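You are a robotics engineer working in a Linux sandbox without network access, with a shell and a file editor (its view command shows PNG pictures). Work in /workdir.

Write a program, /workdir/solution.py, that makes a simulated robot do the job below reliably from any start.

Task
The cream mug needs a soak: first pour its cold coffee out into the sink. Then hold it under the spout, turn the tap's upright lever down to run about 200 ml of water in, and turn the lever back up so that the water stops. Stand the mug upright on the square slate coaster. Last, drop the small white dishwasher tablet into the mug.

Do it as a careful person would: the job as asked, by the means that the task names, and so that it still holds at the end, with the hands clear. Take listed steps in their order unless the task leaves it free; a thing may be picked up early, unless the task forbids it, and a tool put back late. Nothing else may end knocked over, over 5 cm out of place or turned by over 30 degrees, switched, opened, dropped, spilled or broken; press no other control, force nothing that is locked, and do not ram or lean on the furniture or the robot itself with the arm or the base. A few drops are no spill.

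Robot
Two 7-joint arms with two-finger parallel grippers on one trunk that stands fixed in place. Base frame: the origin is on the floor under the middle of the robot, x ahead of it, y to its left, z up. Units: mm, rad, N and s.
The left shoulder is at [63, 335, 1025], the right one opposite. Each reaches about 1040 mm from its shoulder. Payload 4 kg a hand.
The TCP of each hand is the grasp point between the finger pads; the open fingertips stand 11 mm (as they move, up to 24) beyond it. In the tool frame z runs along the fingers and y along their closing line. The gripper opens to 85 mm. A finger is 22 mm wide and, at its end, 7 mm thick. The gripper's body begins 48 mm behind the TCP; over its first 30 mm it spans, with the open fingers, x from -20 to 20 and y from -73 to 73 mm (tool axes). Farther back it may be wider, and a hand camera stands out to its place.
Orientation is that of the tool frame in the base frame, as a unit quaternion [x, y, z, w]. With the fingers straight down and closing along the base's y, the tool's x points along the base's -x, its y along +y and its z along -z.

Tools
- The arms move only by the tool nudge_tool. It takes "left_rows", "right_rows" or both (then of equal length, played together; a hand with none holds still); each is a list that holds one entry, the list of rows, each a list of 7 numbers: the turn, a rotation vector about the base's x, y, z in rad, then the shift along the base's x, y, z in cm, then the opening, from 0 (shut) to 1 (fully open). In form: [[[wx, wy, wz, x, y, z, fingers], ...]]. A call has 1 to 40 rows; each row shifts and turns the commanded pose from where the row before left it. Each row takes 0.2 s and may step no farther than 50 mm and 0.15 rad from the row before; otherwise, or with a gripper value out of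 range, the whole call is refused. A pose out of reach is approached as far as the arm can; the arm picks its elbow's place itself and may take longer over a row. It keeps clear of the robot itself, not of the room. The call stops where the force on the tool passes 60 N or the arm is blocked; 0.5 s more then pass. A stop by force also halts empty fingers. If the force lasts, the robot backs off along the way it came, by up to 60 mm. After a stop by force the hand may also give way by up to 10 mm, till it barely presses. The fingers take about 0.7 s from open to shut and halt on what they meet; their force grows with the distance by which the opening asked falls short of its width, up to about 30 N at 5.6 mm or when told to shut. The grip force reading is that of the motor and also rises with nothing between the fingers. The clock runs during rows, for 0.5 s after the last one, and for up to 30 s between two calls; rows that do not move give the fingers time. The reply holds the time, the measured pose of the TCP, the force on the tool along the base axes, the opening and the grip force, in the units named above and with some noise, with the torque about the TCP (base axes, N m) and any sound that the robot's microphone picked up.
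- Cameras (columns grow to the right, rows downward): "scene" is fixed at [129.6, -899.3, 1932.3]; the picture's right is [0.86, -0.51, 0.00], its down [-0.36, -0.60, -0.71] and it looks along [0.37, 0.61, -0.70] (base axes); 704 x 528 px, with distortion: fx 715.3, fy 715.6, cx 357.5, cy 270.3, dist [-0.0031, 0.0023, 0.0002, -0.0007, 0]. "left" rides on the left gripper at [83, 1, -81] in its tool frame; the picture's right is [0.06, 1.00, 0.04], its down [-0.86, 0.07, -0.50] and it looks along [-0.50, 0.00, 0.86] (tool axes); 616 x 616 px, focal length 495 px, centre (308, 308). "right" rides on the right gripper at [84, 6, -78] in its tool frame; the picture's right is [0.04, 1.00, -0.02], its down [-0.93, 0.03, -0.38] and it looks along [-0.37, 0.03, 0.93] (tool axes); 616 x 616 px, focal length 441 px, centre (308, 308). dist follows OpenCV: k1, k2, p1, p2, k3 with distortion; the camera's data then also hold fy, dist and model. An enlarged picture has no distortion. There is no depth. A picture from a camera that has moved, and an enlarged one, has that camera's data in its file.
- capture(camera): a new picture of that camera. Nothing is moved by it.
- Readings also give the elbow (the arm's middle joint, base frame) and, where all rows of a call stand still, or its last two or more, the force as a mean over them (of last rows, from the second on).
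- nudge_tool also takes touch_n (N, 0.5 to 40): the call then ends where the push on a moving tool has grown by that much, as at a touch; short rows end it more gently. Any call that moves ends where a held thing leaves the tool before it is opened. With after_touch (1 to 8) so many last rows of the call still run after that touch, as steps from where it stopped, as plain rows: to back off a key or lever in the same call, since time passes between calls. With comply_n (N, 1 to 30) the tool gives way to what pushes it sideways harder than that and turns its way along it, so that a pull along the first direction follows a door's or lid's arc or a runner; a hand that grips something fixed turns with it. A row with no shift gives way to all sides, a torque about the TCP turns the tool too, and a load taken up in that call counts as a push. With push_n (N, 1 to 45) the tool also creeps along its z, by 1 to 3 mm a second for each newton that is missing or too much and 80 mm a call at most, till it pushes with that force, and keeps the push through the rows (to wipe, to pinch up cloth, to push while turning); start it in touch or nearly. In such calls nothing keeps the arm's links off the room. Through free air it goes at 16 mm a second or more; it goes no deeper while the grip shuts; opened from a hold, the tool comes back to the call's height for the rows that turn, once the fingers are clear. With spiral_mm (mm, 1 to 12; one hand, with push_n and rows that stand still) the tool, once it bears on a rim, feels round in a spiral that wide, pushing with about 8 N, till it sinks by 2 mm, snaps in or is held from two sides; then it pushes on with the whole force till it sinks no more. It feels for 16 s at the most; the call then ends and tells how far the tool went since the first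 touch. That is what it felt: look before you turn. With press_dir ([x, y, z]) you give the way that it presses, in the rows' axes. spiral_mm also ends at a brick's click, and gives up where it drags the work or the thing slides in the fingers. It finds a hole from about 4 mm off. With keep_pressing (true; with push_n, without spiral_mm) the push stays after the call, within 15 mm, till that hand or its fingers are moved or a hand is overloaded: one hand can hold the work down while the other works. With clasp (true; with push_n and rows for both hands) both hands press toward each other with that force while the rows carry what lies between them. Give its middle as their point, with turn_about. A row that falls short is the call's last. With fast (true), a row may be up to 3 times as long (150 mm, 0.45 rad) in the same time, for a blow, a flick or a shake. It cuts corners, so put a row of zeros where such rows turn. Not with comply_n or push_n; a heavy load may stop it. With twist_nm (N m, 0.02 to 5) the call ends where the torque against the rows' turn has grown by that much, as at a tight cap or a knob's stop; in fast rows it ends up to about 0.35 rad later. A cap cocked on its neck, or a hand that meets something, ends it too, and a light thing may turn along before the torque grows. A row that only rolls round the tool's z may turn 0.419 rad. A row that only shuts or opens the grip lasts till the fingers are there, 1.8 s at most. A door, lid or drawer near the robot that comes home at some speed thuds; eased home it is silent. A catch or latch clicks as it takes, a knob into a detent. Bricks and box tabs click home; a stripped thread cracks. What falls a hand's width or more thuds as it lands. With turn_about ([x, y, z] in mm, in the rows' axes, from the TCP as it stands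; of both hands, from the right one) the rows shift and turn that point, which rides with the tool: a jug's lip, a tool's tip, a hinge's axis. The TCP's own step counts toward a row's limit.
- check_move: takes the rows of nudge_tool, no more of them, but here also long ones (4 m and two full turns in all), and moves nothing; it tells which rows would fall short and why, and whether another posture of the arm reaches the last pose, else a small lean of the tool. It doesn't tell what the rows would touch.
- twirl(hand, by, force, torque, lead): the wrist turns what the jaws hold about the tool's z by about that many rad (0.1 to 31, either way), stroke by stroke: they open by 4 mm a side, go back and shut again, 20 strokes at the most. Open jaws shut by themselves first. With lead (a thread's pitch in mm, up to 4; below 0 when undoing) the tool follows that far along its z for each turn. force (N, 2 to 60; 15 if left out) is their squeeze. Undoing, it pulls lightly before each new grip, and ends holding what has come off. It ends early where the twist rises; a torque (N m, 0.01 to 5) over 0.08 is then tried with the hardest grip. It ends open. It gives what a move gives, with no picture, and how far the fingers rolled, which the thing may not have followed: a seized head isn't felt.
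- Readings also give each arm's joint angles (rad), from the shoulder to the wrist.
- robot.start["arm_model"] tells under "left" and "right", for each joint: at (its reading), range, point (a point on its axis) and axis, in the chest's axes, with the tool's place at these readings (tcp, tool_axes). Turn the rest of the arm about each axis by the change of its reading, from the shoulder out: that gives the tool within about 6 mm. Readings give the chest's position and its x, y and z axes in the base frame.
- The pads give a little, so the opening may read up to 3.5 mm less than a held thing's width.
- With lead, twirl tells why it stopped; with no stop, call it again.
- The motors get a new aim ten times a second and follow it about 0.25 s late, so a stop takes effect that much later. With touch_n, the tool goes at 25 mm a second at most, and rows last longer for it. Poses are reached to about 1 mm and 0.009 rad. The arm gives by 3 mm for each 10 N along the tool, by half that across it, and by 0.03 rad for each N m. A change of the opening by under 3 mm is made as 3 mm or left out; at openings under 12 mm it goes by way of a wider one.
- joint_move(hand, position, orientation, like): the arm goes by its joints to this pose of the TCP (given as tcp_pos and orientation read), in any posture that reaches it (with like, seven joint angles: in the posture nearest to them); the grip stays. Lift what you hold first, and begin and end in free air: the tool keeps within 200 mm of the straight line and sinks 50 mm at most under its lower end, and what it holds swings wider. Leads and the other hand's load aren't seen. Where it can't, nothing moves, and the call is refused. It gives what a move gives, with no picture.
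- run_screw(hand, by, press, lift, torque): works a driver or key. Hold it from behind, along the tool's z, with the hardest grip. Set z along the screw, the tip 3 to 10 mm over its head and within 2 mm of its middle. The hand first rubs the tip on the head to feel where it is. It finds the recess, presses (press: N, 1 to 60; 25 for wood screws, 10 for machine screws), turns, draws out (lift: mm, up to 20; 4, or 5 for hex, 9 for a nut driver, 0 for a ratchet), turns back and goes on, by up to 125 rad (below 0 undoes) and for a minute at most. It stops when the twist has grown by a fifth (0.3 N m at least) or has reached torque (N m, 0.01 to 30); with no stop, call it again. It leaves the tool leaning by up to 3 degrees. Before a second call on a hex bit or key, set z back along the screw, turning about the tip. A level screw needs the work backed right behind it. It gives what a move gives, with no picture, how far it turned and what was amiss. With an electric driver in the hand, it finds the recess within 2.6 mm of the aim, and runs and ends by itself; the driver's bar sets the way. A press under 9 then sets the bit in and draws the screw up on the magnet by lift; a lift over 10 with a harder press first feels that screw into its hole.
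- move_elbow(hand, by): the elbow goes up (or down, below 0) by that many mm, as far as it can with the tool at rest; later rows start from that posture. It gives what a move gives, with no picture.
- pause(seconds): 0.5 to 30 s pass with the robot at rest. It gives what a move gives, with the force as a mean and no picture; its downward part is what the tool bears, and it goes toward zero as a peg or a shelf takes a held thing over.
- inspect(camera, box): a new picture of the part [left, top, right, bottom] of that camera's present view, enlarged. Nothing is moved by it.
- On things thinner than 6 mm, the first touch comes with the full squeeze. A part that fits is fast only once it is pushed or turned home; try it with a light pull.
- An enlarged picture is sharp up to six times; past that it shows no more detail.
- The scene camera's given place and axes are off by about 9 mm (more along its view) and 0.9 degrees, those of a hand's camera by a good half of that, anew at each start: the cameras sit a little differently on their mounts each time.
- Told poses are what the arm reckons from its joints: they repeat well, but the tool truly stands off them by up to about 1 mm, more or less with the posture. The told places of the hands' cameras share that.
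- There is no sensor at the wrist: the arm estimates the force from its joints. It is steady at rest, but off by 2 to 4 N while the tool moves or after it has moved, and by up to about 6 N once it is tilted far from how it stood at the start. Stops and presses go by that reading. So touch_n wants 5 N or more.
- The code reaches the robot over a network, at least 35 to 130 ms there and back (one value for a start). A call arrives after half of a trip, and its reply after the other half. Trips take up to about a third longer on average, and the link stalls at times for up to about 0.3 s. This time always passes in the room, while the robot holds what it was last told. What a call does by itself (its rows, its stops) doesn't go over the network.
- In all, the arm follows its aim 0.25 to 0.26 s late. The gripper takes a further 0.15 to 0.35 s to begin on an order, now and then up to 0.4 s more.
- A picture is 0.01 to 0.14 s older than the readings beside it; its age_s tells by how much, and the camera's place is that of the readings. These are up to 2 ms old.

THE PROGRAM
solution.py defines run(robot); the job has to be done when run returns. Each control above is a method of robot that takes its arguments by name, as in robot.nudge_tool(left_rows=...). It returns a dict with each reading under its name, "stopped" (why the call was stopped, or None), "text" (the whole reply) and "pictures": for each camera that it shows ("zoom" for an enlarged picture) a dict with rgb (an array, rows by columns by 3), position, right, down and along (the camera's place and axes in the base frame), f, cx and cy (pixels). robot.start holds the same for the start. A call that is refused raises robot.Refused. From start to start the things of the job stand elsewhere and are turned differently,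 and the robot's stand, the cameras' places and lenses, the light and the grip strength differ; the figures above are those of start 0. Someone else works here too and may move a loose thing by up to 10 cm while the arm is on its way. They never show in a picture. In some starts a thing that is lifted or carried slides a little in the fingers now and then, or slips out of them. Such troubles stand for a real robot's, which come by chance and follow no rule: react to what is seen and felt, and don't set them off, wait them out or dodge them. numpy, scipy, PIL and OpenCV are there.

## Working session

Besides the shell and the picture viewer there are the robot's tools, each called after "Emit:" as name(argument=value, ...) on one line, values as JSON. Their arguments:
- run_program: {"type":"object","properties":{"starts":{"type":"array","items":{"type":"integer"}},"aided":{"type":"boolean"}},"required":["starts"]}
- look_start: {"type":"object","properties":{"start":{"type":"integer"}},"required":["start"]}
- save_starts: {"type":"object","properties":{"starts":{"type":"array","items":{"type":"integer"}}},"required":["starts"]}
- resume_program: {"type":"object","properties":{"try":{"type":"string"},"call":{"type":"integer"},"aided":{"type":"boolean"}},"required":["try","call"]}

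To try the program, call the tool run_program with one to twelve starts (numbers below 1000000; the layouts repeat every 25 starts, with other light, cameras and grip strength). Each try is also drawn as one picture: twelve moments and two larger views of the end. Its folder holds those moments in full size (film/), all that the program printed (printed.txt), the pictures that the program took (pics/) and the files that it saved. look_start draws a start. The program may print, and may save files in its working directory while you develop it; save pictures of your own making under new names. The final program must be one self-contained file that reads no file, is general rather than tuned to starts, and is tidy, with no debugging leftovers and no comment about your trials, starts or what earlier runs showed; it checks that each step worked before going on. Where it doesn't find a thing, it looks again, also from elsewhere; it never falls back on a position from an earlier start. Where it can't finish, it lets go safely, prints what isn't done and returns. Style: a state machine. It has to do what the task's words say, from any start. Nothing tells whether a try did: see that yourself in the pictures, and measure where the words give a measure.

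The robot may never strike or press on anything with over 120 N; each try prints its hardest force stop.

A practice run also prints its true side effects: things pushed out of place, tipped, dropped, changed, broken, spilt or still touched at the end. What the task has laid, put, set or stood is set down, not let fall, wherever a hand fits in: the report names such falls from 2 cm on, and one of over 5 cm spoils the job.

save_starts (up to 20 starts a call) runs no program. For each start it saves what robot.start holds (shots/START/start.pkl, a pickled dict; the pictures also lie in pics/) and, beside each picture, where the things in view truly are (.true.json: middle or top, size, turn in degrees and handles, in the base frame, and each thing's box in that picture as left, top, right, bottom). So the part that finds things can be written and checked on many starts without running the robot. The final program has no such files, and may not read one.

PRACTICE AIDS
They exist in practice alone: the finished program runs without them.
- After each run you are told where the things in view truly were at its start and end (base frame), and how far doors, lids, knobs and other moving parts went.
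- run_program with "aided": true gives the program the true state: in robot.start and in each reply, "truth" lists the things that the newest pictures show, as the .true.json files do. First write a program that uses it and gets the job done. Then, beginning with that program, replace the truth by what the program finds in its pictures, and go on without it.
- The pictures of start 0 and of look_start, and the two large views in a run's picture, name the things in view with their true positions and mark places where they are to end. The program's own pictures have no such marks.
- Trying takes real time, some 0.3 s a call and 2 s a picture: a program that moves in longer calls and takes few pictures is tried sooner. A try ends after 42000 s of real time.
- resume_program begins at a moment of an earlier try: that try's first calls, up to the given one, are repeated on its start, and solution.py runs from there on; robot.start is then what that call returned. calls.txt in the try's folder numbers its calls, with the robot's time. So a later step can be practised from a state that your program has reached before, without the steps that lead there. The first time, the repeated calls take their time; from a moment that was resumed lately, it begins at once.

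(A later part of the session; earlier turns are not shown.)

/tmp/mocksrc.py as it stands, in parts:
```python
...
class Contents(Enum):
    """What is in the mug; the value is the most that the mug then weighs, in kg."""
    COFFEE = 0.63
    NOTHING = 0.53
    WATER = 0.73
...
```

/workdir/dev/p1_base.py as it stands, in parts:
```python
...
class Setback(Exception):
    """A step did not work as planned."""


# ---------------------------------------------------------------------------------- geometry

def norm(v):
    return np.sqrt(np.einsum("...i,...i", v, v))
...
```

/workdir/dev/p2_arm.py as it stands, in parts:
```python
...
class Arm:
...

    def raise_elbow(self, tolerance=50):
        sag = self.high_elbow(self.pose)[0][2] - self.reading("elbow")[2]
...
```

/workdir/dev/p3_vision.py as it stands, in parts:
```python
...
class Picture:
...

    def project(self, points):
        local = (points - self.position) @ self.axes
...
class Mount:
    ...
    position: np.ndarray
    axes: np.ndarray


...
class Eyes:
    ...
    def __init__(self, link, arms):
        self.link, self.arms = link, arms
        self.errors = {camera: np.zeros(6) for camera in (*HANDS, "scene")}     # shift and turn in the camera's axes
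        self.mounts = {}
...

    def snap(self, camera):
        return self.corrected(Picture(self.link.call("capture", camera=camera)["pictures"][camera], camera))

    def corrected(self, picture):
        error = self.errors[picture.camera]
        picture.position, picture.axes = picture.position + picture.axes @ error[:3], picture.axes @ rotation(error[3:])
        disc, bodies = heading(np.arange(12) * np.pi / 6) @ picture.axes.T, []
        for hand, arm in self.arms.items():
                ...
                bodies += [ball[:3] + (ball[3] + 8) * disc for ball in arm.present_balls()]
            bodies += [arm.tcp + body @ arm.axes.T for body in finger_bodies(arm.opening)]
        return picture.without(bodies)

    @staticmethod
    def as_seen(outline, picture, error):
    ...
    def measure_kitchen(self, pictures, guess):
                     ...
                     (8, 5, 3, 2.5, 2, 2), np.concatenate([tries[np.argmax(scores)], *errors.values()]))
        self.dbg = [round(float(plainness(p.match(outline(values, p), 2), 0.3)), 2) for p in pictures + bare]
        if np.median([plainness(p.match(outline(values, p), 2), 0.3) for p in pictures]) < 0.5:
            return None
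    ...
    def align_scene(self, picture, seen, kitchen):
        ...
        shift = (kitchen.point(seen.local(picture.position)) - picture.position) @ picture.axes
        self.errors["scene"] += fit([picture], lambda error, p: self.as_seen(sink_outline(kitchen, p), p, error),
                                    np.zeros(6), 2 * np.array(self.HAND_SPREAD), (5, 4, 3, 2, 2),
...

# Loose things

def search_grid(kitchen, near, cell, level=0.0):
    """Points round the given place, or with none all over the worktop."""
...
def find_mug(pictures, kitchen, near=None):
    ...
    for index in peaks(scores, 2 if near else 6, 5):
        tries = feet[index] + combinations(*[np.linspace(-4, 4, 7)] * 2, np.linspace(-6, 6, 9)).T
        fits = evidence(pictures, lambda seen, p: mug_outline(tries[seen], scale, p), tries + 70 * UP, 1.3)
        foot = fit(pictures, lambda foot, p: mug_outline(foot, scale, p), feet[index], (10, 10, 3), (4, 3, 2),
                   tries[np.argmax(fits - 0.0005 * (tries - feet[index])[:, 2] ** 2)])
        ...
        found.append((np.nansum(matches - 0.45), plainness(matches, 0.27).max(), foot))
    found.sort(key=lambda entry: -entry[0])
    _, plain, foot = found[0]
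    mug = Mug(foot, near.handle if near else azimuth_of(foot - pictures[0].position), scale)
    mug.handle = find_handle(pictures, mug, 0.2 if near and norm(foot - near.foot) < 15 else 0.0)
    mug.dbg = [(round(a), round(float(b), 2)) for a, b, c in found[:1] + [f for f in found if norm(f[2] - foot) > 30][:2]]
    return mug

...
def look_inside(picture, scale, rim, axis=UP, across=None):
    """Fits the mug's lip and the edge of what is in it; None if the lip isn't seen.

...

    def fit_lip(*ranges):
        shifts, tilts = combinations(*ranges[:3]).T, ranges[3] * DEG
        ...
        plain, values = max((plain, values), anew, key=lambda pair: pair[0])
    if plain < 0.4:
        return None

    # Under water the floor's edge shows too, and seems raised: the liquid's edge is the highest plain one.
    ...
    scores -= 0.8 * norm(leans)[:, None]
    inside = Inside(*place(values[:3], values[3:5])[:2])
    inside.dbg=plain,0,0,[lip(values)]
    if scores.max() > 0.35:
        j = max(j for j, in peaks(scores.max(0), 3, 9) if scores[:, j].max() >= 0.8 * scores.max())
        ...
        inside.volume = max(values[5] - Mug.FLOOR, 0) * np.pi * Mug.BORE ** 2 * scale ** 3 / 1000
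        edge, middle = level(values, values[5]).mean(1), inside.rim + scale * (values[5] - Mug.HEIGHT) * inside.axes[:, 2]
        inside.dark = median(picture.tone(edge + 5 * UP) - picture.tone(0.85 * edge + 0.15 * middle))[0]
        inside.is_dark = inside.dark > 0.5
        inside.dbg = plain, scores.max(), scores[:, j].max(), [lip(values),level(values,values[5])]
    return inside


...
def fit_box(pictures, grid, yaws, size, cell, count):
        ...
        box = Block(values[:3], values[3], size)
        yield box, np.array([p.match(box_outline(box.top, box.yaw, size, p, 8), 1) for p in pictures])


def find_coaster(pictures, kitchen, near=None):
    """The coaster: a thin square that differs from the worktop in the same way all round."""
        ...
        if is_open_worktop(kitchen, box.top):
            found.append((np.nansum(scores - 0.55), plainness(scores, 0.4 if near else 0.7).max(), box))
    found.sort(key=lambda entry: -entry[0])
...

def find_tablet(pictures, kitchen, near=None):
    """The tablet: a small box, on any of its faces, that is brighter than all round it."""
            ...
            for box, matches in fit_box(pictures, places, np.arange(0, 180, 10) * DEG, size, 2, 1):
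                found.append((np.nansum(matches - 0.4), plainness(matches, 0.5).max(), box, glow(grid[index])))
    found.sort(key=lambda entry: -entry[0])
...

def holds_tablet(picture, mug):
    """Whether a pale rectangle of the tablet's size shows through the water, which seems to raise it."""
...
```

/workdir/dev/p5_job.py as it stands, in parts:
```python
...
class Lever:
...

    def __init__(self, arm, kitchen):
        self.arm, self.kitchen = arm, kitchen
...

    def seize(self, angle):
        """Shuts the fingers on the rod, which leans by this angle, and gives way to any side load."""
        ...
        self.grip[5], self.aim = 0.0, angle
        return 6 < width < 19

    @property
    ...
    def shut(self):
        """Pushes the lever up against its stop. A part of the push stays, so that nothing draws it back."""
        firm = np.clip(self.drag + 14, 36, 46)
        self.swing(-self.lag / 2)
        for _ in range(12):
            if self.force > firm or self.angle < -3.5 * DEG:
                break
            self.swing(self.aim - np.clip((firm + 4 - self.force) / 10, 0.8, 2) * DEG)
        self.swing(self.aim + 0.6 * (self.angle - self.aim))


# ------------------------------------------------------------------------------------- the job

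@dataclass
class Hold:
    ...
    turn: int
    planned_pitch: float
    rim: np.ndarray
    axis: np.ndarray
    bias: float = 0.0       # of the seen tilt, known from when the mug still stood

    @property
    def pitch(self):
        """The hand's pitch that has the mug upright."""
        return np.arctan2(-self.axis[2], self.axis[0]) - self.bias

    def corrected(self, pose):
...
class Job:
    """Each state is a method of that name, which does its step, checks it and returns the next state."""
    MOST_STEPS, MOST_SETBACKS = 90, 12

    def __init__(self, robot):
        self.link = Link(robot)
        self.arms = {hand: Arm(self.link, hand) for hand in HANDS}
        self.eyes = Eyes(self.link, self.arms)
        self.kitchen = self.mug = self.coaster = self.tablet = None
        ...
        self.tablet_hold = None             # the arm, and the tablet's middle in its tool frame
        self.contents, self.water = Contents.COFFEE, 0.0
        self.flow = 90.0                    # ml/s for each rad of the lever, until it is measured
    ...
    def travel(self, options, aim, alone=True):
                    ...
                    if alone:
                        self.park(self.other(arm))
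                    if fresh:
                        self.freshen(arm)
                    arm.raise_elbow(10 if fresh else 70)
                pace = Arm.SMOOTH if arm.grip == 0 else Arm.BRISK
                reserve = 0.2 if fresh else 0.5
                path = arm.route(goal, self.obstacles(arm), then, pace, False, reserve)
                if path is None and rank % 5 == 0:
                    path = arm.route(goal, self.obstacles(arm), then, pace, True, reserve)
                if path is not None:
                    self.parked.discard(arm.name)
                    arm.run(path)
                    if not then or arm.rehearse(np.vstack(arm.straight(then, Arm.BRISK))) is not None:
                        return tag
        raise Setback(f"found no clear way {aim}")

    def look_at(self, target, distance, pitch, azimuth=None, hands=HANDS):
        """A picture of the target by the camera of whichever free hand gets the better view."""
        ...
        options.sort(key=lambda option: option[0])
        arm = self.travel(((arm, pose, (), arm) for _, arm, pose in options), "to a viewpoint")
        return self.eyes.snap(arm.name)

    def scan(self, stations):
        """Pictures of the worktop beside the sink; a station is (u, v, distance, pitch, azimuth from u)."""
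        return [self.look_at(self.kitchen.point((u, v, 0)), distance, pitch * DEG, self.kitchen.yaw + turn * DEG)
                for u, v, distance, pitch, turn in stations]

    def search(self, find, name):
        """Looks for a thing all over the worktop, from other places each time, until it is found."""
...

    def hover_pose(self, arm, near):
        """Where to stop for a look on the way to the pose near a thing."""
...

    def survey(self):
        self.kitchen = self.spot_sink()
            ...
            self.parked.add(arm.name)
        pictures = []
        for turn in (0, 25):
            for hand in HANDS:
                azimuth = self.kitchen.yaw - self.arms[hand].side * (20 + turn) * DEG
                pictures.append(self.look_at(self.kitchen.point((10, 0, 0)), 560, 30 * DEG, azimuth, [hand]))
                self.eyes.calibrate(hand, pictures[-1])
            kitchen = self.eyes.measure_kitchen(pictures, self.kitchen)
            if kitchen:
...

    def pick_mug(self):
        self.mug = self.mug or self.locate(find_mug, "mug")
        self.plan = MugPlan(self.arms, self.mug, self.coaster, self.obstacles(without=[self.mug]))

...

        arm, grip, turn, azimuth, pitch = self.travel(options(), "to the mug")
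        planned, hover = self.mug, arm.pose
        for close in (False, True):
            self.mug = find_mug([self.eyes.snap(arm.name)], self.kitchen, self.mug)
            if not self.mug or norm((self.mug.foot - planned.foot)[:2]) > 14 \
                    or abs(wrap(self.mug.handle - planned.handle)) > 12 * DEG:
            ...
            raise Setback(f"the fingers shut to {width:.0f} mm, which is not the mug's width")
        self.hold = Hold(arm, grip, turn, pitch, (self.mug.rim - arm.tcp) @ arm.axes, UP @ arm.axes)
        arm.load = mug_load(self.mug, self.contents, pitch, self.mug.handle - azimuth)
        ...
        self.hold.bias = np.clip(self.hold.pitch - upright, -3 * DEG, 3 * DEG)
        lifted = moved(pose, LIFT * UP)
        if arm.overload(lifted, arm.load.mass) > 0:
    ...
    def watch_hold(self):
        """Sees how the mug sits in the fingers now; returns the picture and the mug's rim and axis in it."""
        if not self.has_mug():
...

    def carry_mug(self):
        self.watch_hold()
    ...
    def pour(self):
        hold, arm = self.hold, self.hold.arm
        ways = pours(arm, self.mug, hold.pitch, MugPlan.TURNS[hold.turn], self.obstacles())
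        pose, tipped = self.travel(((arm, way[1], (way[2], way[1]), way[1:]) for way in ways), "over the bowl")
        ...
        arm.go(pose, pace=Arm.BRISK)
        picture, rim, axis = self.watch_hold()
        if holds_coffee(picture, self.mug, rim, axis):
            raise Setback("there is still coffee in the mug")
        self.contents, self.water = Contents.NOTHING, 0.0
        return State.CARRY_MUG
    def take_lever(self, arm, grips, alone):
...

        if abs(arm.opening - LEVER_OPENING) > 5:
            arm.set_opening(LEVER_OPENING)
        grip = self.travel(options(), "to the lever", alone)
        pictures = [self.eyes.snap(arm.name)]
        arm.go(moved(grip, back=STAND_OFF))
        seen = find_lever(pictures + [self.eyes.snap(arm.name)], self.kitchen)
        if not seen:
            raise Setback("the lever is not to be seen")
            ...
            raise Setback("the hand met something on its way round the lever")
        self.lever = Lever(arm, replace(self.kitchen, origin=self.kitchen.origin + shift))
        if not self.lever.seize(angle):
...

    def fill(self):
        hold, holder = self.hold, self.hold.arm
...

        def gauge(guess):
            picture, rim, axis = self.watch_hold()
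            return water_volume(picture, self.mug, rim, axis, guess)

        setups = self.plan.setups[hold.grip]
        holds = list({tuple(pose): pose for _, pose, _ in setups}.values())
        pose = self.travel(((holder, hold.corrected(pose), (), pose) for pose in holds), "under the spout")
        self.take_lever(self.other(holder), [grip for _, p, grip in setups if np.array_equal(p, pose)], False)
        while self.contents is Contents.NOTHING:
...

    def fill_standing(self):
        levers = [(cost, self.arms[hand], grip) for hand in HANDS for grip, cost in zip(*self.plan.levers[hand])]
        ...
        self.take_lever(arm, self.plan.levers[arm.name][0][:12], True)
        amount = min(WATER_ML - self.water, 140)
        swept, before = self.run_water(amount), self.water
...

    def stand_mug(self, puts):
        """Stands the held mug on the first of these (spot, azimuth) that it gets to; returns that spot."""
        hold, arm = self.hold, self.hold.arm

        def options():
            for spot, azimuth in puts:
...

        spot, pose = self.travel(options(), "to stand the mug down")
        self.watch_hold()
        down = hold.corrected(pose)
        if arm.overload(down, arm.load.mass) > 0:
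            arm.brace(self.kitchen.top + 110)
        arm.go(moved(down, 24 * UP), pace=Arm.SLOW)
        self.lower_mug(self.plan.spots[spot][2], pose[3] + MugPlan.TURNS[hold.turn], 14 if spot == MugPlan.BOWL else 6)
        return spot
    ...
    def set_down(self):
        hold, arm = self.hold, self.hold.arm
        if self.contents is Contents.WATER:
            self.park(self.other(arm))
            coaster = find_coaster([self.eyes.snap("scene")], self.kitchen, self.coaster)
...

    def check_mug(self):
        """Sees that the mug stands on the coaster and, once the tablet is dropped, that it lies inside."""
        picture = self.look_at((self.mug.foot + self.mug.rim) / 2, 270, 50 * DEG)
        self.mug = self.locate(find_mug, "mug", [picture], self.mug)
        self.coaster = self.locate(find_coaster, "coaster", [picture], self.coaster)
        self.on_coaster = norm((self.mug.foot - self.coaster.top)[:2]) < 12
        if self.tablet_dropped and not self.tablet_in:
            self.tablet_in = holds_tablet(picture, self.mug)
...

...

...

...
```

```bash
cd /workdir/dev && cat > e1.py <<'E'
from ed import *
with F('p3_vision') as f:
    f.r("        self.dbg = [round(float(plainness(p.match(outline(values, p), 2), 0.3)), 2) for p in pictures + bare]\n",
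        "        note('kitchen', [round(float(plainness(p.match(outline(values, p), 2), 0.3)), 2) for p in pictures + bare], values) #DBG\n")
    f.r("""            bodies += [arm.tcp + body @ arm.axes.T for body in finger_bodies(arm.opening)]
""","""            bodies += [arm.tcp + body @ arm.axes.T for body in finger_bodies(arm.opening)]
            if len(arm.load.balls):
                bodies.append(np.vstack([ball[:3] + ball[3] * disc for ball in placed(arm.pose, arm.load.balls)]))
""")
    f.r("""        error = self.errors[picture.camera]
        picture.position, picture.axes = picture.position + picture.axes @ error[:3], picture.axes @ rotation(error[3:])
""","")
    f.r('''    def snap(self, camera):
        return self.corrected(Picture(self.link.call("capture", camera=camera)["pictures"][camera], camera))

    def corrected(self, picture):
''','''    def snap(self, camera):
        picture = Picture(self.link.call("capture", camera=camera)["pictures"][camera], camera)
        picture.correct(self.errors[camera])
''')
    f.r("    def project(self, points):",'''    def correct(self, error):
        """Shifts and turns the camera, along and about its own axes."""
        self.position, self.axes = self.position + self.axes @ error[:3], self.axes @ rotation(error[3:])

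    def project(self, points):''')
    f.r("     # shift and turn in the camera's axes","")
    f.cut('        self.errors["scene"] += fit(','\n\n# Loose things','''        error = fit([picture], lambda values, p: self.as_seen(sink_outline(kitchen, p), p, values), np.zeros(6),
                    2 * np.array(self.HAND_SPREAD), (5, 4, 3, 2, 2),
                    np.append(shift, (kitchen.yaw - seen.yaw) * picture.axes[2]))
        self.errors["scene"] += error
        picture.correct(error)
''')
    f.r("np.linspace(-6, 6, 9)).T\n        fits","np.linspace(-3, 3, 5)).T\n        fits")
    f.r("(10, 10, 3), (4, 3, 2)","(10, 10, 1.5), (4, 3, 2)")
    f.cut("    found.sort(key=lambda entry: -entry[0])\n    _, plain, foot","    mug = Mug(foot",'''    _, plain, foot = max(found, key=lambda entry: entry[0])
    note('mug', bool(near), [(round(a), round(float(b), 2), kitchen.local(c).round()) for a, b, c in sorted(found, key=lambda e: -e[0])[:2]]) #DBG
    if plain < (0.55 if near else 0.62):
        return None
''')
    f.cut("    mug.dbg =","    return mug","")
    f.r("    inside.dbg=plain,0,0,[lip(values)]\n","    inside.dbg=plain,0,0,[lip(values)] #DBG\n")
    f.r("level(values,values[5])]\n","level(values,values[5])] #DBG\n")
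    f.r("""        inside.dark = median(picture.tone(edge + 5 * UP) - picture.tone(0.85 * edge + 0.15 * middle))[0]
        inside.is_dark = inside.dark > 0.5
""","""        inside.is_dark = median(picture.tone(edge + 5 * UP) - picture.tone(0.85 * edge + 0.15 * middle))[0] > 0.5
""")
    f.r("    return inside\n","    note('inside', np.round(inside.dbg[:3], 2).tolist(), values[:3], values[3:5] / DEG, inside.volume and round(inside.volume), inside.is_dark) #DBG\n    return inside\n")
    f.r("size, p, 8), 1) for p in pictures])","size, p, 8), p.slack(0.9, box.top)) for p in pictures])")
    f.cut("            found.append((np.nansum(scores - 0.55)","def find_tablet",'''            plain = plainness(np.vstack([scores, median(scores)]), 0.35 if near else 0.55).max()
            found.append((np.nansum(scores - 0.55), plain, box))
    note('coaster', bool(near), [(round(a), round(float(b), 2), kitchen.local(c.top).round()) for a, b, c in sorted(found, key=lambda e: -e[0])[:3]]) #DBG
    return surest(found, 0.76)


''')
    f.cut("                found.append((np.nansum(matches - 0.4)","def holds_tablet",'''                found.append((np.nansum(matches - 0.4), plainness(matches, 0.5).max(), box))
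    note('tablet', bool(near), [(round(a), round(float(b), 2), kitchen.local(c.top).round()) for a, b, c in sorted(found, key=lambda e: -e[0])[:4]]) #DBG
    return surest(found, 0.52 if near else 0.62)


''')
    f.r("def find_coaster(",'''def surest(found, least):
    """Of the (evidence, plainness, thing) that are plain enough, the thing with the most evidence; or None."""
    return max((entry for entry in found if entry[1] > least), key=lambda entry: entry[0], default=[None])[-1]


def find_coaster(''')
with F('p5_job') as f:
    f.cut("    def __init__(self, arm, kitchen):","    def seize",'''    def __init__(self, arm, kitchen, viewpoint, upright_view, drag):
        self.arm, self.kitchen = arm, kitchen
        self.viewpoint, self.upright_view = viewpoint, upright_view
        self.idle_force = arm.reading("wrist_force")
        self.grip = self.aimed = arm.pose
        self.aim, self.lag, self.drag = 0.0, 0.0, drag
        self.log, self.is_held = [], False

''')
    f.r("        return 6 < width < 19\n","        self.is_held = 6 < width < 19\n")
    f.cut("        firm = np.clip(self.drag","\n\n# ------------------------------------------------------------------------------------- the job",'''        firm = np.clip(self.drag + 14, 36, 46)
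        for _ in range(2):
            with suppress(Setback):     # a stop by force may back the hand off, and the lever with it
                self.swing(-self.lag / 2)
                for _ in range(12):
                    if self.force > firm or self.angle < -3.5 * DEG:
                        break
                    self.swing(self.aim - np.clip((firm + 4 - self.force) / 10, 0.8, 2) * DEG)
                return self.swing(self.aim + 0.6 * (self.angle - self.aim))
            self.lag, firm = 0.0, firm - 5
''')
    f.r("""    planned_pitch: float
    rim: np.ndarray
    axis: np.ndarray
    bias: float = 0.0       # of the seen tilt, known from when the mug still stood
""","""    planned_pitch: float
    handle: float       # its azimuth from the hand's
    rim: np.ndarray
    axis: np.ndarray
""")
    f.r(" - self.bias\n","\n")
    f.cut("    def search(self, find, name):","    def hover_pose",'''    def see(self, find, pictures, near=None):
        """Finds a thing close to its last place, else anywhere in these pictures; or None."""
        bodies = post_bodies([(top, 0.8 * radius) for top, radius in self.clutter], self.kitchen)
        if find is not find_mug and self.mug and not self.hold:
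            bodies += mug_bodies(self.mug)
        pictures = [picture.without(bodies) for picture in pictures]
        return (near and find(pictures, self.kitchen, near)) or find(pictures, self.kitchen)

    def locate(self, find, name, pictures=(), near=None):
        """As see(), but failing that it looks all over the worktop, from other places each time."""
        thing = self.see(find, pictures or [self.eyes.snap("scene")], near)
        for stations in self.SEARCHES:
            thing = thing or self.see(find, self.scan(stations) + [self.eyes.snap("scene")])
        if not thing:
            raise Setback(f"the {name} is not to be seen")
        return thing

    def grounded(self, mug):
        """The mug at the very level of what it stands on."""
        if mug is None or mug.foot[2] < self.kitchen.top - 50:
            return mug
        on_coaster = self.coaster and norm((mug.foot - self.coaster.top)[:2]) < self.coaster.size[0] / 2
        return replace(mug, foot=np.append(mug.foot[:2], self.coaster.top[2] if on_coaster else self.kitchen.top))

    def see_mug(self, *cameras):
        return self.grounded(self.see(find_mug, [self.eyes.snap(camera) for camera in cameras], self.mug))

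    def notice_moves(self, *cameras):
        """Looks whether the coaster or the tablet is somewhere else by now."""
        pictures, before = [self.eyes.snap(camera) for camera in cameras], (self.coaster, self.tablet)

        def newest(find, known):
            seen = self.see(find, pictures, known)
            return seen if seen and (not known or norm(seen.top - known.top) > 14) else known

        self.coaster = newest(find_coaster, self.coaster)
        if not self.tablet_dropped:
            self.tablet = newest(find_tablet, self.tablet)
        return self.coaster is not before[0] or self.tablet is not before[1]

''')
    f.r("""        return [self.look_at(self.kitchen.point((u, v, 0)), distance, pitch * DEG, self.kitchen.yaw + turn * DEG)
                for u, v, distance, pitch, turn in stations]
""","""        pictures = []
        for u, v, distance, pitch, turn in stations:
            with suppress(NoWay):
                target, azimuth = self.kitchen.point((u, v, 0)), self.kitchen.yaw + turn * DEG
                pictures.append(self.look_at(target, distance, pitch * DEG, azimuth))
        return pictures
""")
    f.r('"""Pictures of the worktop beside the sink; a station is (u, v, distance, pitch, azimuth from u)."""','"""Pictures of the worktop from as many of these stations as can be reached."""')
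    f.r('raise Setback(f"found no clear way {aim}")','raise NoWay(f"found no clear way {aim}")')
    f.r("    MOST_STEPS, MOST_SETBACKS = 90, 12\n","""    MOST_STEPS, MOST_SETBACKS = 90, 12
    # Sets of stations to look at the worktop from: u, v, distance, pitch, and azimuth from u, in degrees.
    SEARCHES = (((-10, -360, 480, 40, 15), (-170, -340, 450, 55, 0), (-80, -560, 480, 45, -30)),
                ((90, -400, 400, 35, -20), (-150, -560, 400, 55, 20), (-110, -300, 400, 45, -45)),
                ((0, 0, 420, 45, 0), (-100, 380, 480, 45, 0)))
""")
    f.cut("    def survey(self):","    def pick_mug",'''    def spot_sink(self):
        """The kitchen, roughly. If no camera shows it, the hands go up and aside for the next try."""
        for camera in ("scene", *HANDS):
            kitchen = find_sink(self.eyes.snap(camera))
            if kitchen:
                return kitchen
        for arm in self.arms.values():
            bearing = arm.side * (45 - 30 * (self.setbacks % 3)) * DEG
            arm.unwind(make_pose(arm.shoulder + 380 * heading(bearing) + 240 * UP, bearing, 55 * DEG))
        raise Setback("the sink is not to be seen")

    def survey(self):
        self.kitchen = rough = self.spot_sink()
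        # Until the worktop has been looked at, the arms keep above anything that may stand on it.
        self.clutter = [(rough.point((0, v, 225)), 280.0) for v in (-800, -520, 520, 800)]
        for arm in self.arms.values():
            arm.unwind(self.park_pose(arm))
            self.parked.add(arm.name)
        overview, pictures = self.eyes.snap("scene"), []
        for arm, (turn, opening) in itertools.product(self.arms.values(), ((40, 25.0), (5, FULL_OPENING))):
            arm.set_opening(opening)
            azimuth = rough.yaw - arm.side * (turn + 12 * (self.setbacks % 3)) * DEG
            pictures.append(self.look_at(rough.point((10, 0, 0)), 560, 30 * DEG, azimuth, [arm.name]))
        kitchen = self.eyes.measure_kitchen(pictures, rough)
        if not kitchen:
            self.park(arm)
            raise Setback("the hand cameras don't confirm the sink")
        self.kitchen = kitchen
        self.eyes.align_scene(overview, rough, kitchen)
        pictures = self.scan(self.SEARCHES[0]) + [overview]
        self.mug = find_mug(pictures, kitchen)
        self.clutter = find_clutter([p.without(mug_bodies(self.mug) if self.mug else []) for p in pictures], kitchen)
        self.surveyed = True
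        self.tablet = self.see(find_tablet, pictures)
        self.coaster = self.see(find_coaster, pictures)
        return State.PICK_MUG

''')
    f.r('''        self.mug = self.mug or self.locate(find_mug, "mug")
        self.plan = MugPlan(self.arms, self.mug, self.coaster, self.obstacles(without''','''        self.mug = self.grounded(self.mug or self.locate(find_mug, "mug"))
        self.coaster = self.coaster or self.locate(find_coaster, "coaster")
        self.plan = MugPlan(self.arms, self.mug, self.coaster, self.obstacles(without''')
    f.r("            self.mug = find_mug([self.eyes.snap(arm.name)], self.kitchen, self.mug)\n","            self.mug = self.see_mug(arm.name)\n")
    f.cut("        self.hold = Hold(arm, grip","        lifted = moved(pose, LIFT",'''        rim = (self.mug.rim - arm.tcp) @ arm.axes * (1, 0, 1)
        self.hold = Hold(arm, grip, turn, pitch, self.mug.handle - azimuth, rim, UP @ arm.axes)
        arm.load = mug_load(self.mug, self.contents, pitch, self.hold.handle)
        self.on_coaster = False
        self.watch_hold()
''')
    f.cut('        """Sees how the mug sits in the fingers now;',"    def carry_mug",'''        """Sees how the mug sits in the fingers now, and what is in it."""
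        if not self.has_mug():
            raise Setback("the mug has left the fingers")
        arm, hold = self.hold.arm, self.hold
        picture = self.eyes.snap(arm.name)
        inside = look_inside(picture, self.mug.scale, arm.tcp + arm.axes @ hold.rim, arm.axes @ hold.axis, arm.axes[:, 1])
        hold.rim, hold.axis = (inside.rim - arm.tcp) @ arm.axes, inside.axis @ arm.axes
        return inside

''')
    f.r("MugPlan.TURNS[hold.turn], self.obstacles())","hold.handle, self.obstacles())")
    f.r("pose[3] + MugPlan.TURNS[hold.turn]","pose[3] + hold.handle")
    f.r('''        picture, rim, axis = self.watch_hold()
        if holds_coffee(picture, self.mug, rim, axis):
            raise Setback("there is still coffee in the mug")
''','''        inside = self.watch_hold()
        if inside.is_dark or (inside.volume or 0) > 50:
            raise Setback("the mug is not empty yet")
''')
    f.cut("        seen = find_lever(pictures + [","        if not seen:",'''        pictures.append(self.eyes.snap(arm.name))
        viewpoint, seen = arm.pose, find_lever(pictures, self.kitchen, 45 * DEG if self.tap_hand else 0.0)
''')
    f.r("        arm.go(moved(grip, back=STAND_OFF))\n        pictures.append(self.eyes.snap(arm.name))\n        viewpoint, seen = arm.pose, ","        viewpoint = moved(grip, back=STAND_OFF)\n        arm.go(viewpoint)\n        pictures.append(self.eyes.snap(arm.name))\n        seen = ")
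    f.cut("        self.lever = Lever(arm, replace","    def fill(self):",'''        self.lever = Lever(arm, replace(self.kitchen, origin=self.kitchen.origin + shift), viewpoint,
                           self.lever.upright_view if self.tap_hand else pictures[-1], self.lever.drag if self.lever else 0)
        self.lever.seize(angle)
        if not self.lever.is_held:
            arm.set_opening(LEVER_OPENING)
            raise Setback("the fingers missed the lever")

    def leave_lever(self):
        """Lets the lever go and sees that it stands as it did at first."""
        lever, arm = self.lever, self.lever.arm
        arm.set_opening(LEVER_OPENING)
        lever.is_held, self.tap_hand = False, arm
        arm.go(lever.viewpoint, pace=(18.0, 0.1))
        turn = lever_turn(lever.upright_view, self.eyes.snap(arm.name), lever.kitchen)
        note('lever turn', round(turn / DEG, 1)) #DBG
        if turn > (1.0 + 0.3 * self.setbacks) * DEG:
            raise Setback("the lever is not quite upright")
        self.tap_hand = None

    def run_water(self, target, watched):
        """Opens the tap and shuts it as the mug gets to the target; a held mug is watched meanwhile."""
        lever, amount = self.lever, target - self.water
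        before = lever.swept(self.link.clock) if lever.log else 0.0
        self.tap_hand, flows = lever.arm, [self.flow]
        lever.open(np.clip(amount / (5 * self.flow), 6 * DEG, 15 * DEG))
        for _ in range(40):
            began = self.link.clock
            seen = self.watch_hold().volume if watched else None
            swept = lever.swept(self.link.clock) - before
            if seen is not None and max(seen - self.water, self.flow * swept) > 55:
                flows.append((seen - self.water) / swept)
                self.flow = np.clip(np.median(flows), 45, 250)
            lever.arm.send(np.zeros((1, 6)))
            left = amount / self.flow - (lever.swept(self.link.clock) - before) - lever.closing_sweep()
            wait = left / max(lever.angle, 2 * DEG)
            if wait < self.link.clock - began + 0.7:
                time.sleep(float(max(wait, 0)))
                break
        lever.shut()
        return lever.swept(self.link.clock) - before

    def judge_water(self, seen, added=0.0):
        """Takes in a reading of the mug, after about so much more has run."""
        before, self.water = self.water, self.water + added if seen is None else seen * (seen > 25)
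        print(f"          the mug holds {self.water:.0f} ml")
        # In a brimful mug there is no waterline to see, so a reading that falls means too much as well.
        if self.water > WATER_MOST or self.water < before + added / 4 - 30:
            self.contents = Contents.SLOPS
        elif self.water >= WATER_LEAST:
            self.contents = Contents.WATER

''')
    f.cut("\n        def gauge(guess):","        setups = self.plan","")
    f.cut("        self.take_lever(self.other(holder)","    def fill_standing",'''        self.judge_water(self.watch_hold().volume)
        if self.contents is not Contents.NOTHING:
            return State.CARRY_MUG
        self.take_lever(self.other(holder), [grip for _, p, grip in setups if np.array_equal(p, pose)], False)
        for _ in range(3):
            if self.contents is Contents.NOTHING:
                self.watch_hold()
                if norm(hold.corrected(pose)[:3] - holder.tcp) > 6 or abs(hold.pitch - holder.pose[4]) > 5 * DEG:
                    holder.follow(holder.straight([hold.corrected(pose)], Arm.SLOW))
                swept = self.run_water(WATER_ML, watched=True)
                self.judge_water(self.watch_hold().volume, self.flow * swept)
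        self.leave_lever()
        if (self.watch_hold().volume or 0) > self.water + 20:
            self.tap_hand, self.contents = self.other(holder), Contents.NOTHING
            raise Setback("the water still runs")
        return State.CARRY_MUG

    def gauge_standing_mug(self):
        picture = self.look_at(self.mug.rim, 330, 35 * DEG)
        self.mug = self.locate(find_mug, "mug", [picture], self.mug)
        return look_inside(picture, self.mug.scale, self.mug.rim).volume

    def is_under_spout(self):
        return self.mug is not None and norm((self.mug.foot - self.kitchen.point(Kitchen.OUTLET))[:2]) < 20

''')
    f.cut("        amount = min(WATER_ML - self.water, 140)","    def stand_mug",'''        # No camera watches the water here, so a first part tells the flow for the rest.
        before, swept = self.water, self.run_water(min(WATER_ML, self.water + 130), watched=False)
        self.leave_lever()
        self.judge_water(self.gauge_standing_mug(), self.flow * swept)
        if self.water > before + 60:
            self.flow = np.clip((self.water - before) / swept, 45, 250)
        return State.FILL_STANDING if self.contents is Contents.NOTHING and self.is_under_spout() else State.PICK_MUG

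''')
    f.r("def stand_mug(self, puts):","def stand_mug(self, puts, wary=False):")
    f.r('''that it gets to; returns that spot."""''','''that it gets to; returns that spot.

        If wary it looks once more from there, and returns None if things have been moved.
        """''')
    f.r('''"to stand the mug down")
''','''"to stand the mug down")
        if wary and spot != MugPlan.BOWL and self.notice_moves(arm.name, "scene"):
            print("          things are not where they were seen before")
            return None
''')
    f.cut("        if self.contents is Contents.WATER:\n            self.park(self.other(arm))","    def check_mug",'''        self.park(self.other(arm))
        self.notice_moves("scene")
        self.plan = MugPlan(self.arms, self.mug, self.coaster, self.obstacles())
        puts = self.plan.puts(self.contents, hold.grip, hold.turn, leeway=1 + self.setbacks)
        spot = self.stand_mug(puts or self.plan.refuges(hold.grip, hold.turn), wary=hold.doubts < 3)
        if spot is None:
            hold.doubts += 1
            return State.SET_DOWN
        if spot == MugPlan.COASTER:
            return State.CHECK_MUG
        self.mug = self.see_mug(arm.name)
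        return State.FILL_STANDING if spot == MugPlan.BOWL and self.is_under_spout() else State.PICK_MUG

''')
    f.r("    axis: np.ndarray\n","    axis: np.ndarray\n    doubts: int = 0     # how often setting it down was broken off\n")
    f.r('''270, 50 * DEG)
        self.mug = self.locate(find_mug, "mug", [picture], self.mug)''','''270, (50 + 10 * (self.setbacks % 3)) * DEG)
        self.mug = self.grounded(self.locate(find_mug, "mug", [picture], self.mug))''')
    f.r('''            self.tablet_in = holds_tablet(picture, self.mug)
''','''            self.tablet_in = holds_tablet(picture, self.mug) or (volume or 0) > self.water + 16
''')
    f.r('''        if self.tablet_dropped and not self.tablet_in:
''','''        volume = look_inside(picture, self.mug.scale, self.mug.rim).volume
        if not self.tablet_dropped:
            self.water = volume or self.water
        elif not self.tablet_in:
''')
    f.r("find_tablet([self.eyes.snap(arm.name)], self.kitchen, self.tablet, self.mug)","self.see(find_tablet, [self.eyes.snap(arm.name)], self.tablet)")
    f.r("        arm.go(moved(grip, LIFT * UP), pace=Arm.SLOW)\n        return State.DROP","        arm.load = Load(np.array([[*self.tablet_hold[1], 22.0]]), 0.0)\n        arm.go(moved(grip, LIFT * UP), pace=Arm.SLOW)\n        return State.DROP")
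    f.r("    def lay_tablet(",'''    def let_tablet_go(self, gap):
        arm, self.tablet_hold = self.tablet_hold[0], None
        arm.load = NO_LOAD
        arm.set_opening(arm.opening + gap)

    def lay_tablet(''')
    f.r("        arm.set_opening(arm.opening + 20)\n        self.tablet_hold = None\n","        self.let_tablet_go(20)\n")
    f.cut("        arm.load = Load(np.array([[*middle, 22.0]]), 0.0)","        if not self.has_tablet():\n            raise Setback(\"the tablet has left the fingers\")\n        mug",'''        pose = self.travel(((arm, moved(pose, 35 * UP), (pose,), pose) for _, pose in drops), "over the mug")
''')
    f.r('''        mug = find_mug([self.eyes.snap(arm.name), self.eyes.snap("scene")], self.kitchen, self.mug)
''','''        mug = self.see_mug(arm.name, "scene")
''')
    f.r("        arm.set_opening(arm.opening + 9)\n        self.tablet_hold, self.tablet_dropped = None, True\n","        self.let_tablet_go(9)\n        self.tablet_dropped = True\n")
    f.r("if self.tap_hand and not self.lever:","if self.tap_hand and not self.lever.is_held:")
    f.r("        if self.lever:\n            try:","        if self.lever and self.lever.is_held:\n            try:")
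    f.r("            self.tablet_hold = self.tablet = None\n","            self.let_tablet_go(20)\n            self.tablet = None\n")
    f.cut("        under_spout = norm(","    def put_all_down",'''        if self.contents is Contents.NOTHING and self.is_under_spout():
            self.judge_water(self.gauge_standing_mug())
        return State.FILL_STANDING if self.contents is Contents.NOTHING and self.is_under_spout() else State.PICK_MUG

''')
    f.r("""        arm, grip, turn, azimuth, pitch = self.travel(options(), "to the mug")
""","""        arm, grip, turn, azimuth, pitch = self.travel(options(), "to the mug")
        arm.open_fully()
""")
    f.r("""self.travel(options(), "to the tablet")
""","""self.travel(options(), "to the tablet")
        arm.open_fully()
""")
    f.s=f.s.replace("Contents.COFFEE","Contents.SLOPS")
    f.r("                arm.set_opening(opening)","") if 0 else None
    f.r("azimuth=None, hands=HANDS):","azimuth=None, hands=HANDS, opening=FULL_OPENING):")
    f.r('"to a viewpoint")\n','"to a viewpoint")\n        arm.open_to(opening)\n')
    f.r("            arm.set_opening(opening)\n",""); f.r("azimuth, [arm.name]))","azimuth, [arm.name], opening))")
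    f.s=f.s.replace("arm.open_fully()","arm.open_to(FULL_OPENING)")
    f.r("        if abs(arm.opening - LEVER_OPENING) > 5:\n            arm.set_opening(LEVER_OPENING)\n","        arm.open_to(LEVER_OPENING)\n")
    f.r("            if arm not in busy and arm.grip < 1:\n                arm.set_opening(FULL_OPENING)","            if arm not in busy:\n                arm.open_to(FULL_OPENING)")
with F('p4_plan') as f:
    f.s=f.s.replace("Contents.COFFEE","Contents.SLOPS").replace("    COFFEE = 0.63\n","    SLOPS = 0.63    # the coffee, or too much water\n")
with F('p2_arm') as f:
    f.r("    def raise_elbow(",'''    def open_to(self, width):
        if abs(self.opening - width) > 4:
            self.set_opening(width)

    def raise_elbow(''')
with F('p1_base') as f:
    f.r('''as planned."""
''','''as planned."""


class NoWay(Setback):
    """No clear path was found."""
''')
with F('p3_vision') as f:
    f.r("    axes: np.ndarray\n    volume","    axis: np.ndarray\n    volume")
    f.r("what is in it; None if the lip isn't seen.","what is in it, from where the mug is thought to be.")
    f.r("    if plain < 0.4:\n        return None","    if plain < 0.4:\n        note('no lip', plain) #DBG\n        return Inside(rim, axis)")
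    f.s=f.s.replace("inside = Inside(*place(values[:3], values[3:5])[:2])","inside = seen(values)")
    f.r("    def fit_lip(",'''    def seen(values):
        return Inside(rim + axes @ values[:3], place(values[:3], values[3:5])[1][:, 2])

    def fit_lip(''')
    f.r("inside.axes[:, 2]","inside.axis")
E
python3 e1.py; cat mock.py
```

```text
"""Kinematic stand-in for the robot, to test the planner on many layouts."""
import sys,io,contextlib,time as _t,copy
src=''.join(open(f'/workdir/dev/{p}.py').read() for p in ['p1_base','p2_arm','p3_stub','p4_plan','p5_job','p6_stub','p7_debug'])
open('/tmp/mocksrc.py','w').write(src); exec(compile(src,'/tmp/mocksrc.py','exec'))
from tr import truth,start
time.sleep=lambda s:None
class Mock:
    MOCK=1
    class Refused(Exception): pass
    def __init__(s,st,T):
        s.T=T; s.t=0; TRUE.clear(); TRUE.update(T); s.k=true_kitchen()
        T['tap lever']={'name':'tap lever','now':0,'handles':[s.k.point(Kitchen.LEVER_GRIP)]}
        s.start=dict(st,truth=list(T.values())); L=Link(s); s.A={h:Arm(L,h) for h in HANDS}
        s.q={h:np.array(st[h+'_joint angles']) for h in HANDS}; s.w={h:85. for h in HANDS}; s.held={h:None for h in HANDS}; s.water=0; s.mingap=99; s.short=0; s.picks=0; s.lv=None; s.jm=0; s.br=0; s.M=0
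    def rep(s,dt):
        s.t+=dt; s.water+=dt*1.7*s.T['tap lever']['now']; d={'stopped':None,'time_s':round(s.t,1),'truth':list(s.T.values())}
        for h in HANDS:
            t,R,P,_=s.A[h].forward(s.q[h]); F=[0,0,-s.water/102]
            d.update({h+'_tcp_pos':t,h+'_orientation':Rotation.from_matrix(R).as_quat(),h+'_joint angles':s.q[h],h+'_elbow':P[3],h+'_opening':s.w[h],h+'_wrist_force':F,h+'_mean force':F})
        return d
    def pose(s,t,R):
        az=azimuth_of(R[:,2]) if abs(R[2,2])<0.9999 else 0.; p=make_pose(t,az,np.arcsin(np.clip(-R[2,2],-1,1))); x=R[:,0]@tool_axes(p); p[5]=np.arctan2(x[1],x[0]); return p
    def capture(s,camera): return dict(s.rep(0.1),pictures={})
    def pause(s,seconds): return s.rep(seconds+0.5)
    def move_elbow(s,hand,by):
        a=s.A[hand]; t,R,P,A=a.forward(s.q[hand]); p=s.pose(t,R); z0=P[3][2]; s.br+=by<0
        for i in range(60):
            t,R,P,A=a.forward(s.q[hand]); n=np.linalg.svd(np.vstack([np.cross(A,t-P).T,300*A.T]))[2][-1]
            c=[a.inverse(s.q[hand]+0.05*g*n,p) for g in(1,-1)]; c=max(c,key=lambda c:c[1][2]*by)
            if (c[1][2]-P[3][2])*np.sign(by)<=0.05 or c[2]>1 or abs(P[3][2]-z0)>abs(by): break
            s.q[hand]=c[0]
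        return s.rep(2)
    def joint_move(s,hand,position,orientation,like):
        s.jm+=1
        s.q[hand],_,e=s.A[hand].inverse(np.array(like),s.pose(np.array(position),Rotation.from_quat(orientation).as_matrix())); assert e<2; return s.rep(8)
    def nudge_tool(s,left_rows=None,right_rows=None,**k):
        h='left' if left_rows else 'right'; rows=np.array((left_rows or right_rows)[0]); a=s.A[h]
        assert len(rows)<=40 and norm(rows[:,:3]).max()<=0.15 and norm(rows[:,3:6]).max()<=5,(len(rows),norm(rows[:,:3]).max(),norm(rows[:,3:6]).max())
        t,R,_,_=a.forward(s.q[h]); o=HANDS[1-HANDS.index(h)]; to,Ro,Po,_=s.A[o].forward(s.q[o]); ob=Obstacles(s.k,likely_clutter(s.k)[:1],s.A[o].balls(s.pose(to,Ro),Po[3],s.w[o],a.load))
        for r in rows:
            t=t+10*r[3:6]; R=rotation(r[:3])@R; p=s.pose(t,R); s.q[h],el,e=a.inverse(s.q[h],p); s.short=max(s.short,e)
            s.M=max(s.M,a.moment(p,el,a.load.mass)); g=ob.gap(a.balls(p,el,s.w[h],a.load))
            if g<min(s.mingap,0): print('            GAP',g)
            s.mingap=min(s.mingap,g); H=s.held[h]
            if r[6]*85>s.w[h]: s.held[h]=None; s.w[h]=r[6]*85
            elif H=='lever':
                d=(t-s.lv)@s.k.axes; s.T['tap lever']['now']=max(0,np.arctan2(-d[0],d[2]+85)/DEG)
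            elif H:
                m=s.T[H[0]]; c=t+R@H[1]; m['centre']=c; m['yaw']=azimuth_of(R@H[2])/DEG; m['foot_top_z']=[round(c[2]-m['size'][2]/2),round(c[2]+m['size'][2]/2)]
                l=s.k.local(c); floor=s.k.top-(170*s.k.scale if abs(l[0])<185 and abs(l[1])<168 else 0)
                if 'touch_n' in k and m['foot_top_z'][0]<=floor: return dict(s.rep(0.5),stopped='touch')
            elif r[6]*85<s.w[h]:
                s.w[h]=r[6]*85
                for n,rad in(('dishwasher tablet',30),('mug',45)):
                    m=s.T[n]
                    if r[6]==0 and norm(np.array(m['centre'])-t)<rad:
                        s.held[h]=(n,(m['centre']-t)@R,heading(m['yaw']*DEG)@R); s.picks+=1
                        s.w[h]=m['size'][1] if n=='mug' or abs(s.held[h][2][1])<0.5 else m['size'][0]
                if r[6]==0 and norm(t-s.k.point(Kitchen.LEVER_GRIP))<20: s.held[h]='lever'; s.w[h]=11.; s.lv=t
            s.rep(0.2)
        return s.rep(0.5)
def layout(n):
    st=start(n%25); T=copy.deepcopy(truth(n%25))
    if n<25: return st,T
    rng=np.random.default_rng(n); TRUE.update(T); k=true_kitchen()
    rob=k.local(np.zeros(3))*k.scale+rng.uniform(-1,1,3)*[12,40,0]; yaw=k.yaw+rng.uniform(-4,4)*DEG
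    o=-rotation(UP*yaw)@rob; T['sink bowl']['centre']=[o[0],o[1],0]; T['sink bowl']['yaw']=yaw/DEG-90; k=true_kitchen(); P=[]
    for name,lo,hi,far in(('mug',(-270,-600),(30,-260),950),('slate coaster',(-150,-520),(235,-280),980),('dishwasher tablet',(-295,-700),(95,-250),900)):
        while 1:
            p=k.point([*rng.uniform(lo,hi),0])
            if all(norm(p-q)>115 for q in P) and all(norm(p[:2]-t[:2])>r+40 for t,r in likely_clutter(k)) and min(norm(p[:2]-[60,y]) for y in(330,-330))<far: break
        P.append(p); T[name]['centre'][:2]=p[:2]; T[name]['yaw']=rng.uniform(-180,180)
    return st,T
if __name__=='__main__':
    ns=eval(sys.argv[1])
    import signal
    def _alarm(*a): signal.alarm(1); raise TimeoutError()
    signal.signal(signal.SIGALRM,_alarm)
    for n in ns:
        st,T=layout(n); m=Mock(st,T); buf=io.StringIO(); t0=_t.time(); signal.alarm(50)
        if len(ns)==1: print({n:m.k.local(np.array(T[n]['centre'])).round() for n in ('mug','slate coaster','dishwasher tablet')},T['mug']['yaw']-m.k.yaw/DEG, m.k.local(np.zeros(3)),m.k.yaw/DEG)
        try:
            with contextlib.redirect_stdout(buf): run(m)
        except Exception as e:
            if len(ns)==1: raise
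            print(n,'EXC',repr(e)[:100]); continue
        finally:
            signal.alarm(0)
            if len(ns)==1: print(buf.getvalue())
        o=buf.getvalue().split('\n'); why=[o[i-1].strip() for i,l in enumerate(o) if 'RECOVER' in l]
        lv=[l.split('lever: ')[1].split(' #')[0]+l.split(']')[1].split('err')[0] for l in o if 'to the lever:' in l][:1]
        print(n,f'yaw {m.k.yaw/DEG:.0f} t {m.t:.0f} cpu {_t.time()-t0:.0f} picks {m.picks} jm {m.jm} br {m.br} M {m.M:.0f} gap {m.mingap:.0f} short {m.short:.0f} water {m.water:.0f}',*lv,'STAND' if any('FILL_ST' in l for l in o) else '',o[-2][:60],why[:2],flush=True)
```

```bash
cd /workdir/dev && cat > p3_stub.py <<'E'
TRUE={}
SINK_RIM=(0,0,205)
def note(*a): pass
@dataclass
class Mount:
    position: np.ndarray
    axes: np.ndarray
@dataclass
class Inside:
    rim: np.ndarray
    axis: np.ndarray
    volume: float = None
    is_dark: bool = False
class Pic:
    def without(s,*a): return s
class Eyes:
    def __init__(s,link,arms):
        s.link=link; s.arms=arms; s.mounts={}; TRUE.clear(); TRUE['robot']=link.robot
        for h,a in arms.items():
            c=link.readings['pictures'][h]
            s.mounts[h]=Mount((c['position']-a.tcp)@a.axes,a.axes.T@np.c_[c['right'],c['down'],c['along']])
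        for t in link.readings['truth']: TRUE[t['name']]=t
    def snap(s,name):
        for t in s.link.call('capture',camera=name)['truth']: TRUE[t['name']]=t
        return Pic()
    def measure_kitchen(s,pictures,k): return k
    def align_scene(s,*a): pass
def true_kitchen():
    k=TRUE['sink bowl']; return Kitchen(np.array([*k['centre'][:2],k['foot_top_z'][1]]),(k['yaw']+90)*DEG,(k['size'][0]+k['size'][1])/727)
def find_sink(p): return true_kitchen()
def post_bodies(*a): return []
def mug_bodies(*a): return []
def likely_clutter(k): return [(k.point((110,-680,225)),122.),(k.point((150,-520,33)),70.),(k.point((-240,-790,15)),80.)]
def find_clutter(p,k): return likely_clutter(k)
def find_mug(p,k,near=None):
    m=TRUE['mug']; a=m['yaw']*DEG; c=np.array(m['centre'])-heading(a)*(m['size'][0]-m['size'][1])/2
    return Mug(np.array([c[0],c[1],m['foot_top_z'][0]]),a,k.scale)
def _block(n):
    m=TRUE.get(n); return m and Block(np.array([*m['centre'][:2],m['foot_top_z'][1]]),m['yaw']*DEG,np.array(m['size']))
def find_coaster(p,k,near=None): return _block('slate coaster')
def find_tablet(p,k,near=None): return _block('dishwasher tablet')
def look_inside(p,scale,rim,axis=UP,across=None): return Inside(rim,axis,TRUE['robot'].water)
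def holds_tablet(*a): return True
def lever_turn(*a): return TRUE['tap lever']['now']*DEG
def find_lever(p,k,most): return np.zeros(3),min(most,TRUE['tap lever']['now']*DEG)


E
: > p6_stub.py
cat > p8_vdebug.py <<'E'

import pickle, inspect as _inspect, builtins as _b
_log=open('log.txt','w')
def note(*a): _b.print('               .',*a,file=_log,flush=True)
_short=[]
def print(*a):
    t=' '.join(map(str,a)); _b.print(t,file=_log,flush=True)
    if not t.startswith(' '*12): _short.append(t.split(' s  ')[-1].strip())
_sn=Eyes.snap; _n=[0]
def _snap(s,name):
    p=_sn(s,name); tag=[f.function for f in _inspect.stack()[1:8] if f.function[0] not in '<_']
    tag='-'.join(tag[:tag.index('run')][::-1]) if 'run' in tag else 'x'; _n[0]+=1
    note('snap',_n[0],name,tag); J=_J[0]
    def plain(x): return x and dict(vars(x))
    pickle.dump({'name':name,'pic':s.link.readings['pictures'][name],'state':{k:v for k,v in s.link.readings.items() if k not in('pictures','arm_model','text')},
       'errors':s.errors,'job':{k:plain(getattr(J,k)) for k in ('kitchen','mug','coaster','tablet')},'clutter':J.clutter,'hold':J.hold and (J.hold.rim,J.hold.axis),
       'loads':{h:a.load.balls for h,a in s.arms.items()}},open(f's{_n[0]:02d}_{name}_{tag}.pkl','wb'))
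    return p
Eyes.snap=_snap
_J=[]
def run(robot):
    pickle.dump(dict(robot.start),open('start.pkl','wb')); _J.append(Job(robot)); J=_J[0]
    try: J.run()
    finally:
        _b.print(f'{J.link.clock:.0f}s', '; '.join(_short)[-1100:])
        if J.kitchen: note('kitchen',J.kitchen.origin,J.kitchen.yaw/DEG,J.kitchen.scale)
E
sed -i 's/^time.sleep=lambda s:None/time.sleep=lambda s:TRUE["robot"].rep(s)/' mock.py
python3 - <<'E'
s=open('/workdir/dev/mock.py').read()
s=s.replace("                l=s.k.local(c); floor","                if H[0]=='mug' and abs(p[5])>1.5 and p[4]<1.2: s.water=0\n                l=s.k.local(c); floor")
open('/workdir/dev/mock.py','w').write(s)
E
./mk2.sh "range(25)" | cut -c1-210
```

```text
0 EXC TypeError("_run() got an unexpected keyword argument 'watched'")
1 EXC TypeError("_run() got an unexpected keyword argument 'watched'")
2 EXC TypeError("_run() got an unexpected keyword argument 'watched'")
3 EXC TypeError("_run() got an unexpected keyword argument 'watched'")
4 EXC TypeError("_run() got an unexpected keyword argument 'watched'")
5 EXC TypeError("_run() got an unexpected keyword argument 'watched'")
6 EXC TypeError("_run() got an unexpected keyword argument 'watched'")
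7 EXC TypeError("_run() got an unexpected keyword argument 'watched'")
8 EXC TypeError("_run() got an unexpected keyword argument 'watched'")
9 EXC TypeError("_run() got an unexpected keyword argument 'watched'")
10 EXC TypeError("_run() got an unexpected keyword argument 'watched'")
11 EXC TypeError("_run() got an unexpected keyword argument 'watched'")
12 EXC TypeError("_run() got an unexpected keyword argument 'watched'")
13 EXC TypeError("_run() got an unexpected keyword argument 'watched'")
14 EXC TypeError("_run() got an unexpected keyword argument 'watched'")
15 EXC TypeError("_run() got an unexpected keyword argument 'watched'")
16 EXC TypeError("_run() got an unexpected keyword argument 'watched'")
17 EXC TypeError("_run() got an unexpected keyword argument 'watched'")
18 EXC TypeError("_run() got an unexpected keyword argument 'watched'")
19 EXC TypeError("_run() got an unexpected keyword argument 'watched'")
20 EXC TypeError("_run() got an unexpected keyword argument 'watched'")
21 EXC TypeError("_run() got an unexpected keyword argument 'watched'")
22 EXC TypeError("_run() got an unexpected keyword argument 'watched'")
23 EXC TypeError("_run() got an unexpected keyword argument 'watched'")
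24 EXC TypeError("_run() got an unexpected keyword argument 'watched'")
```

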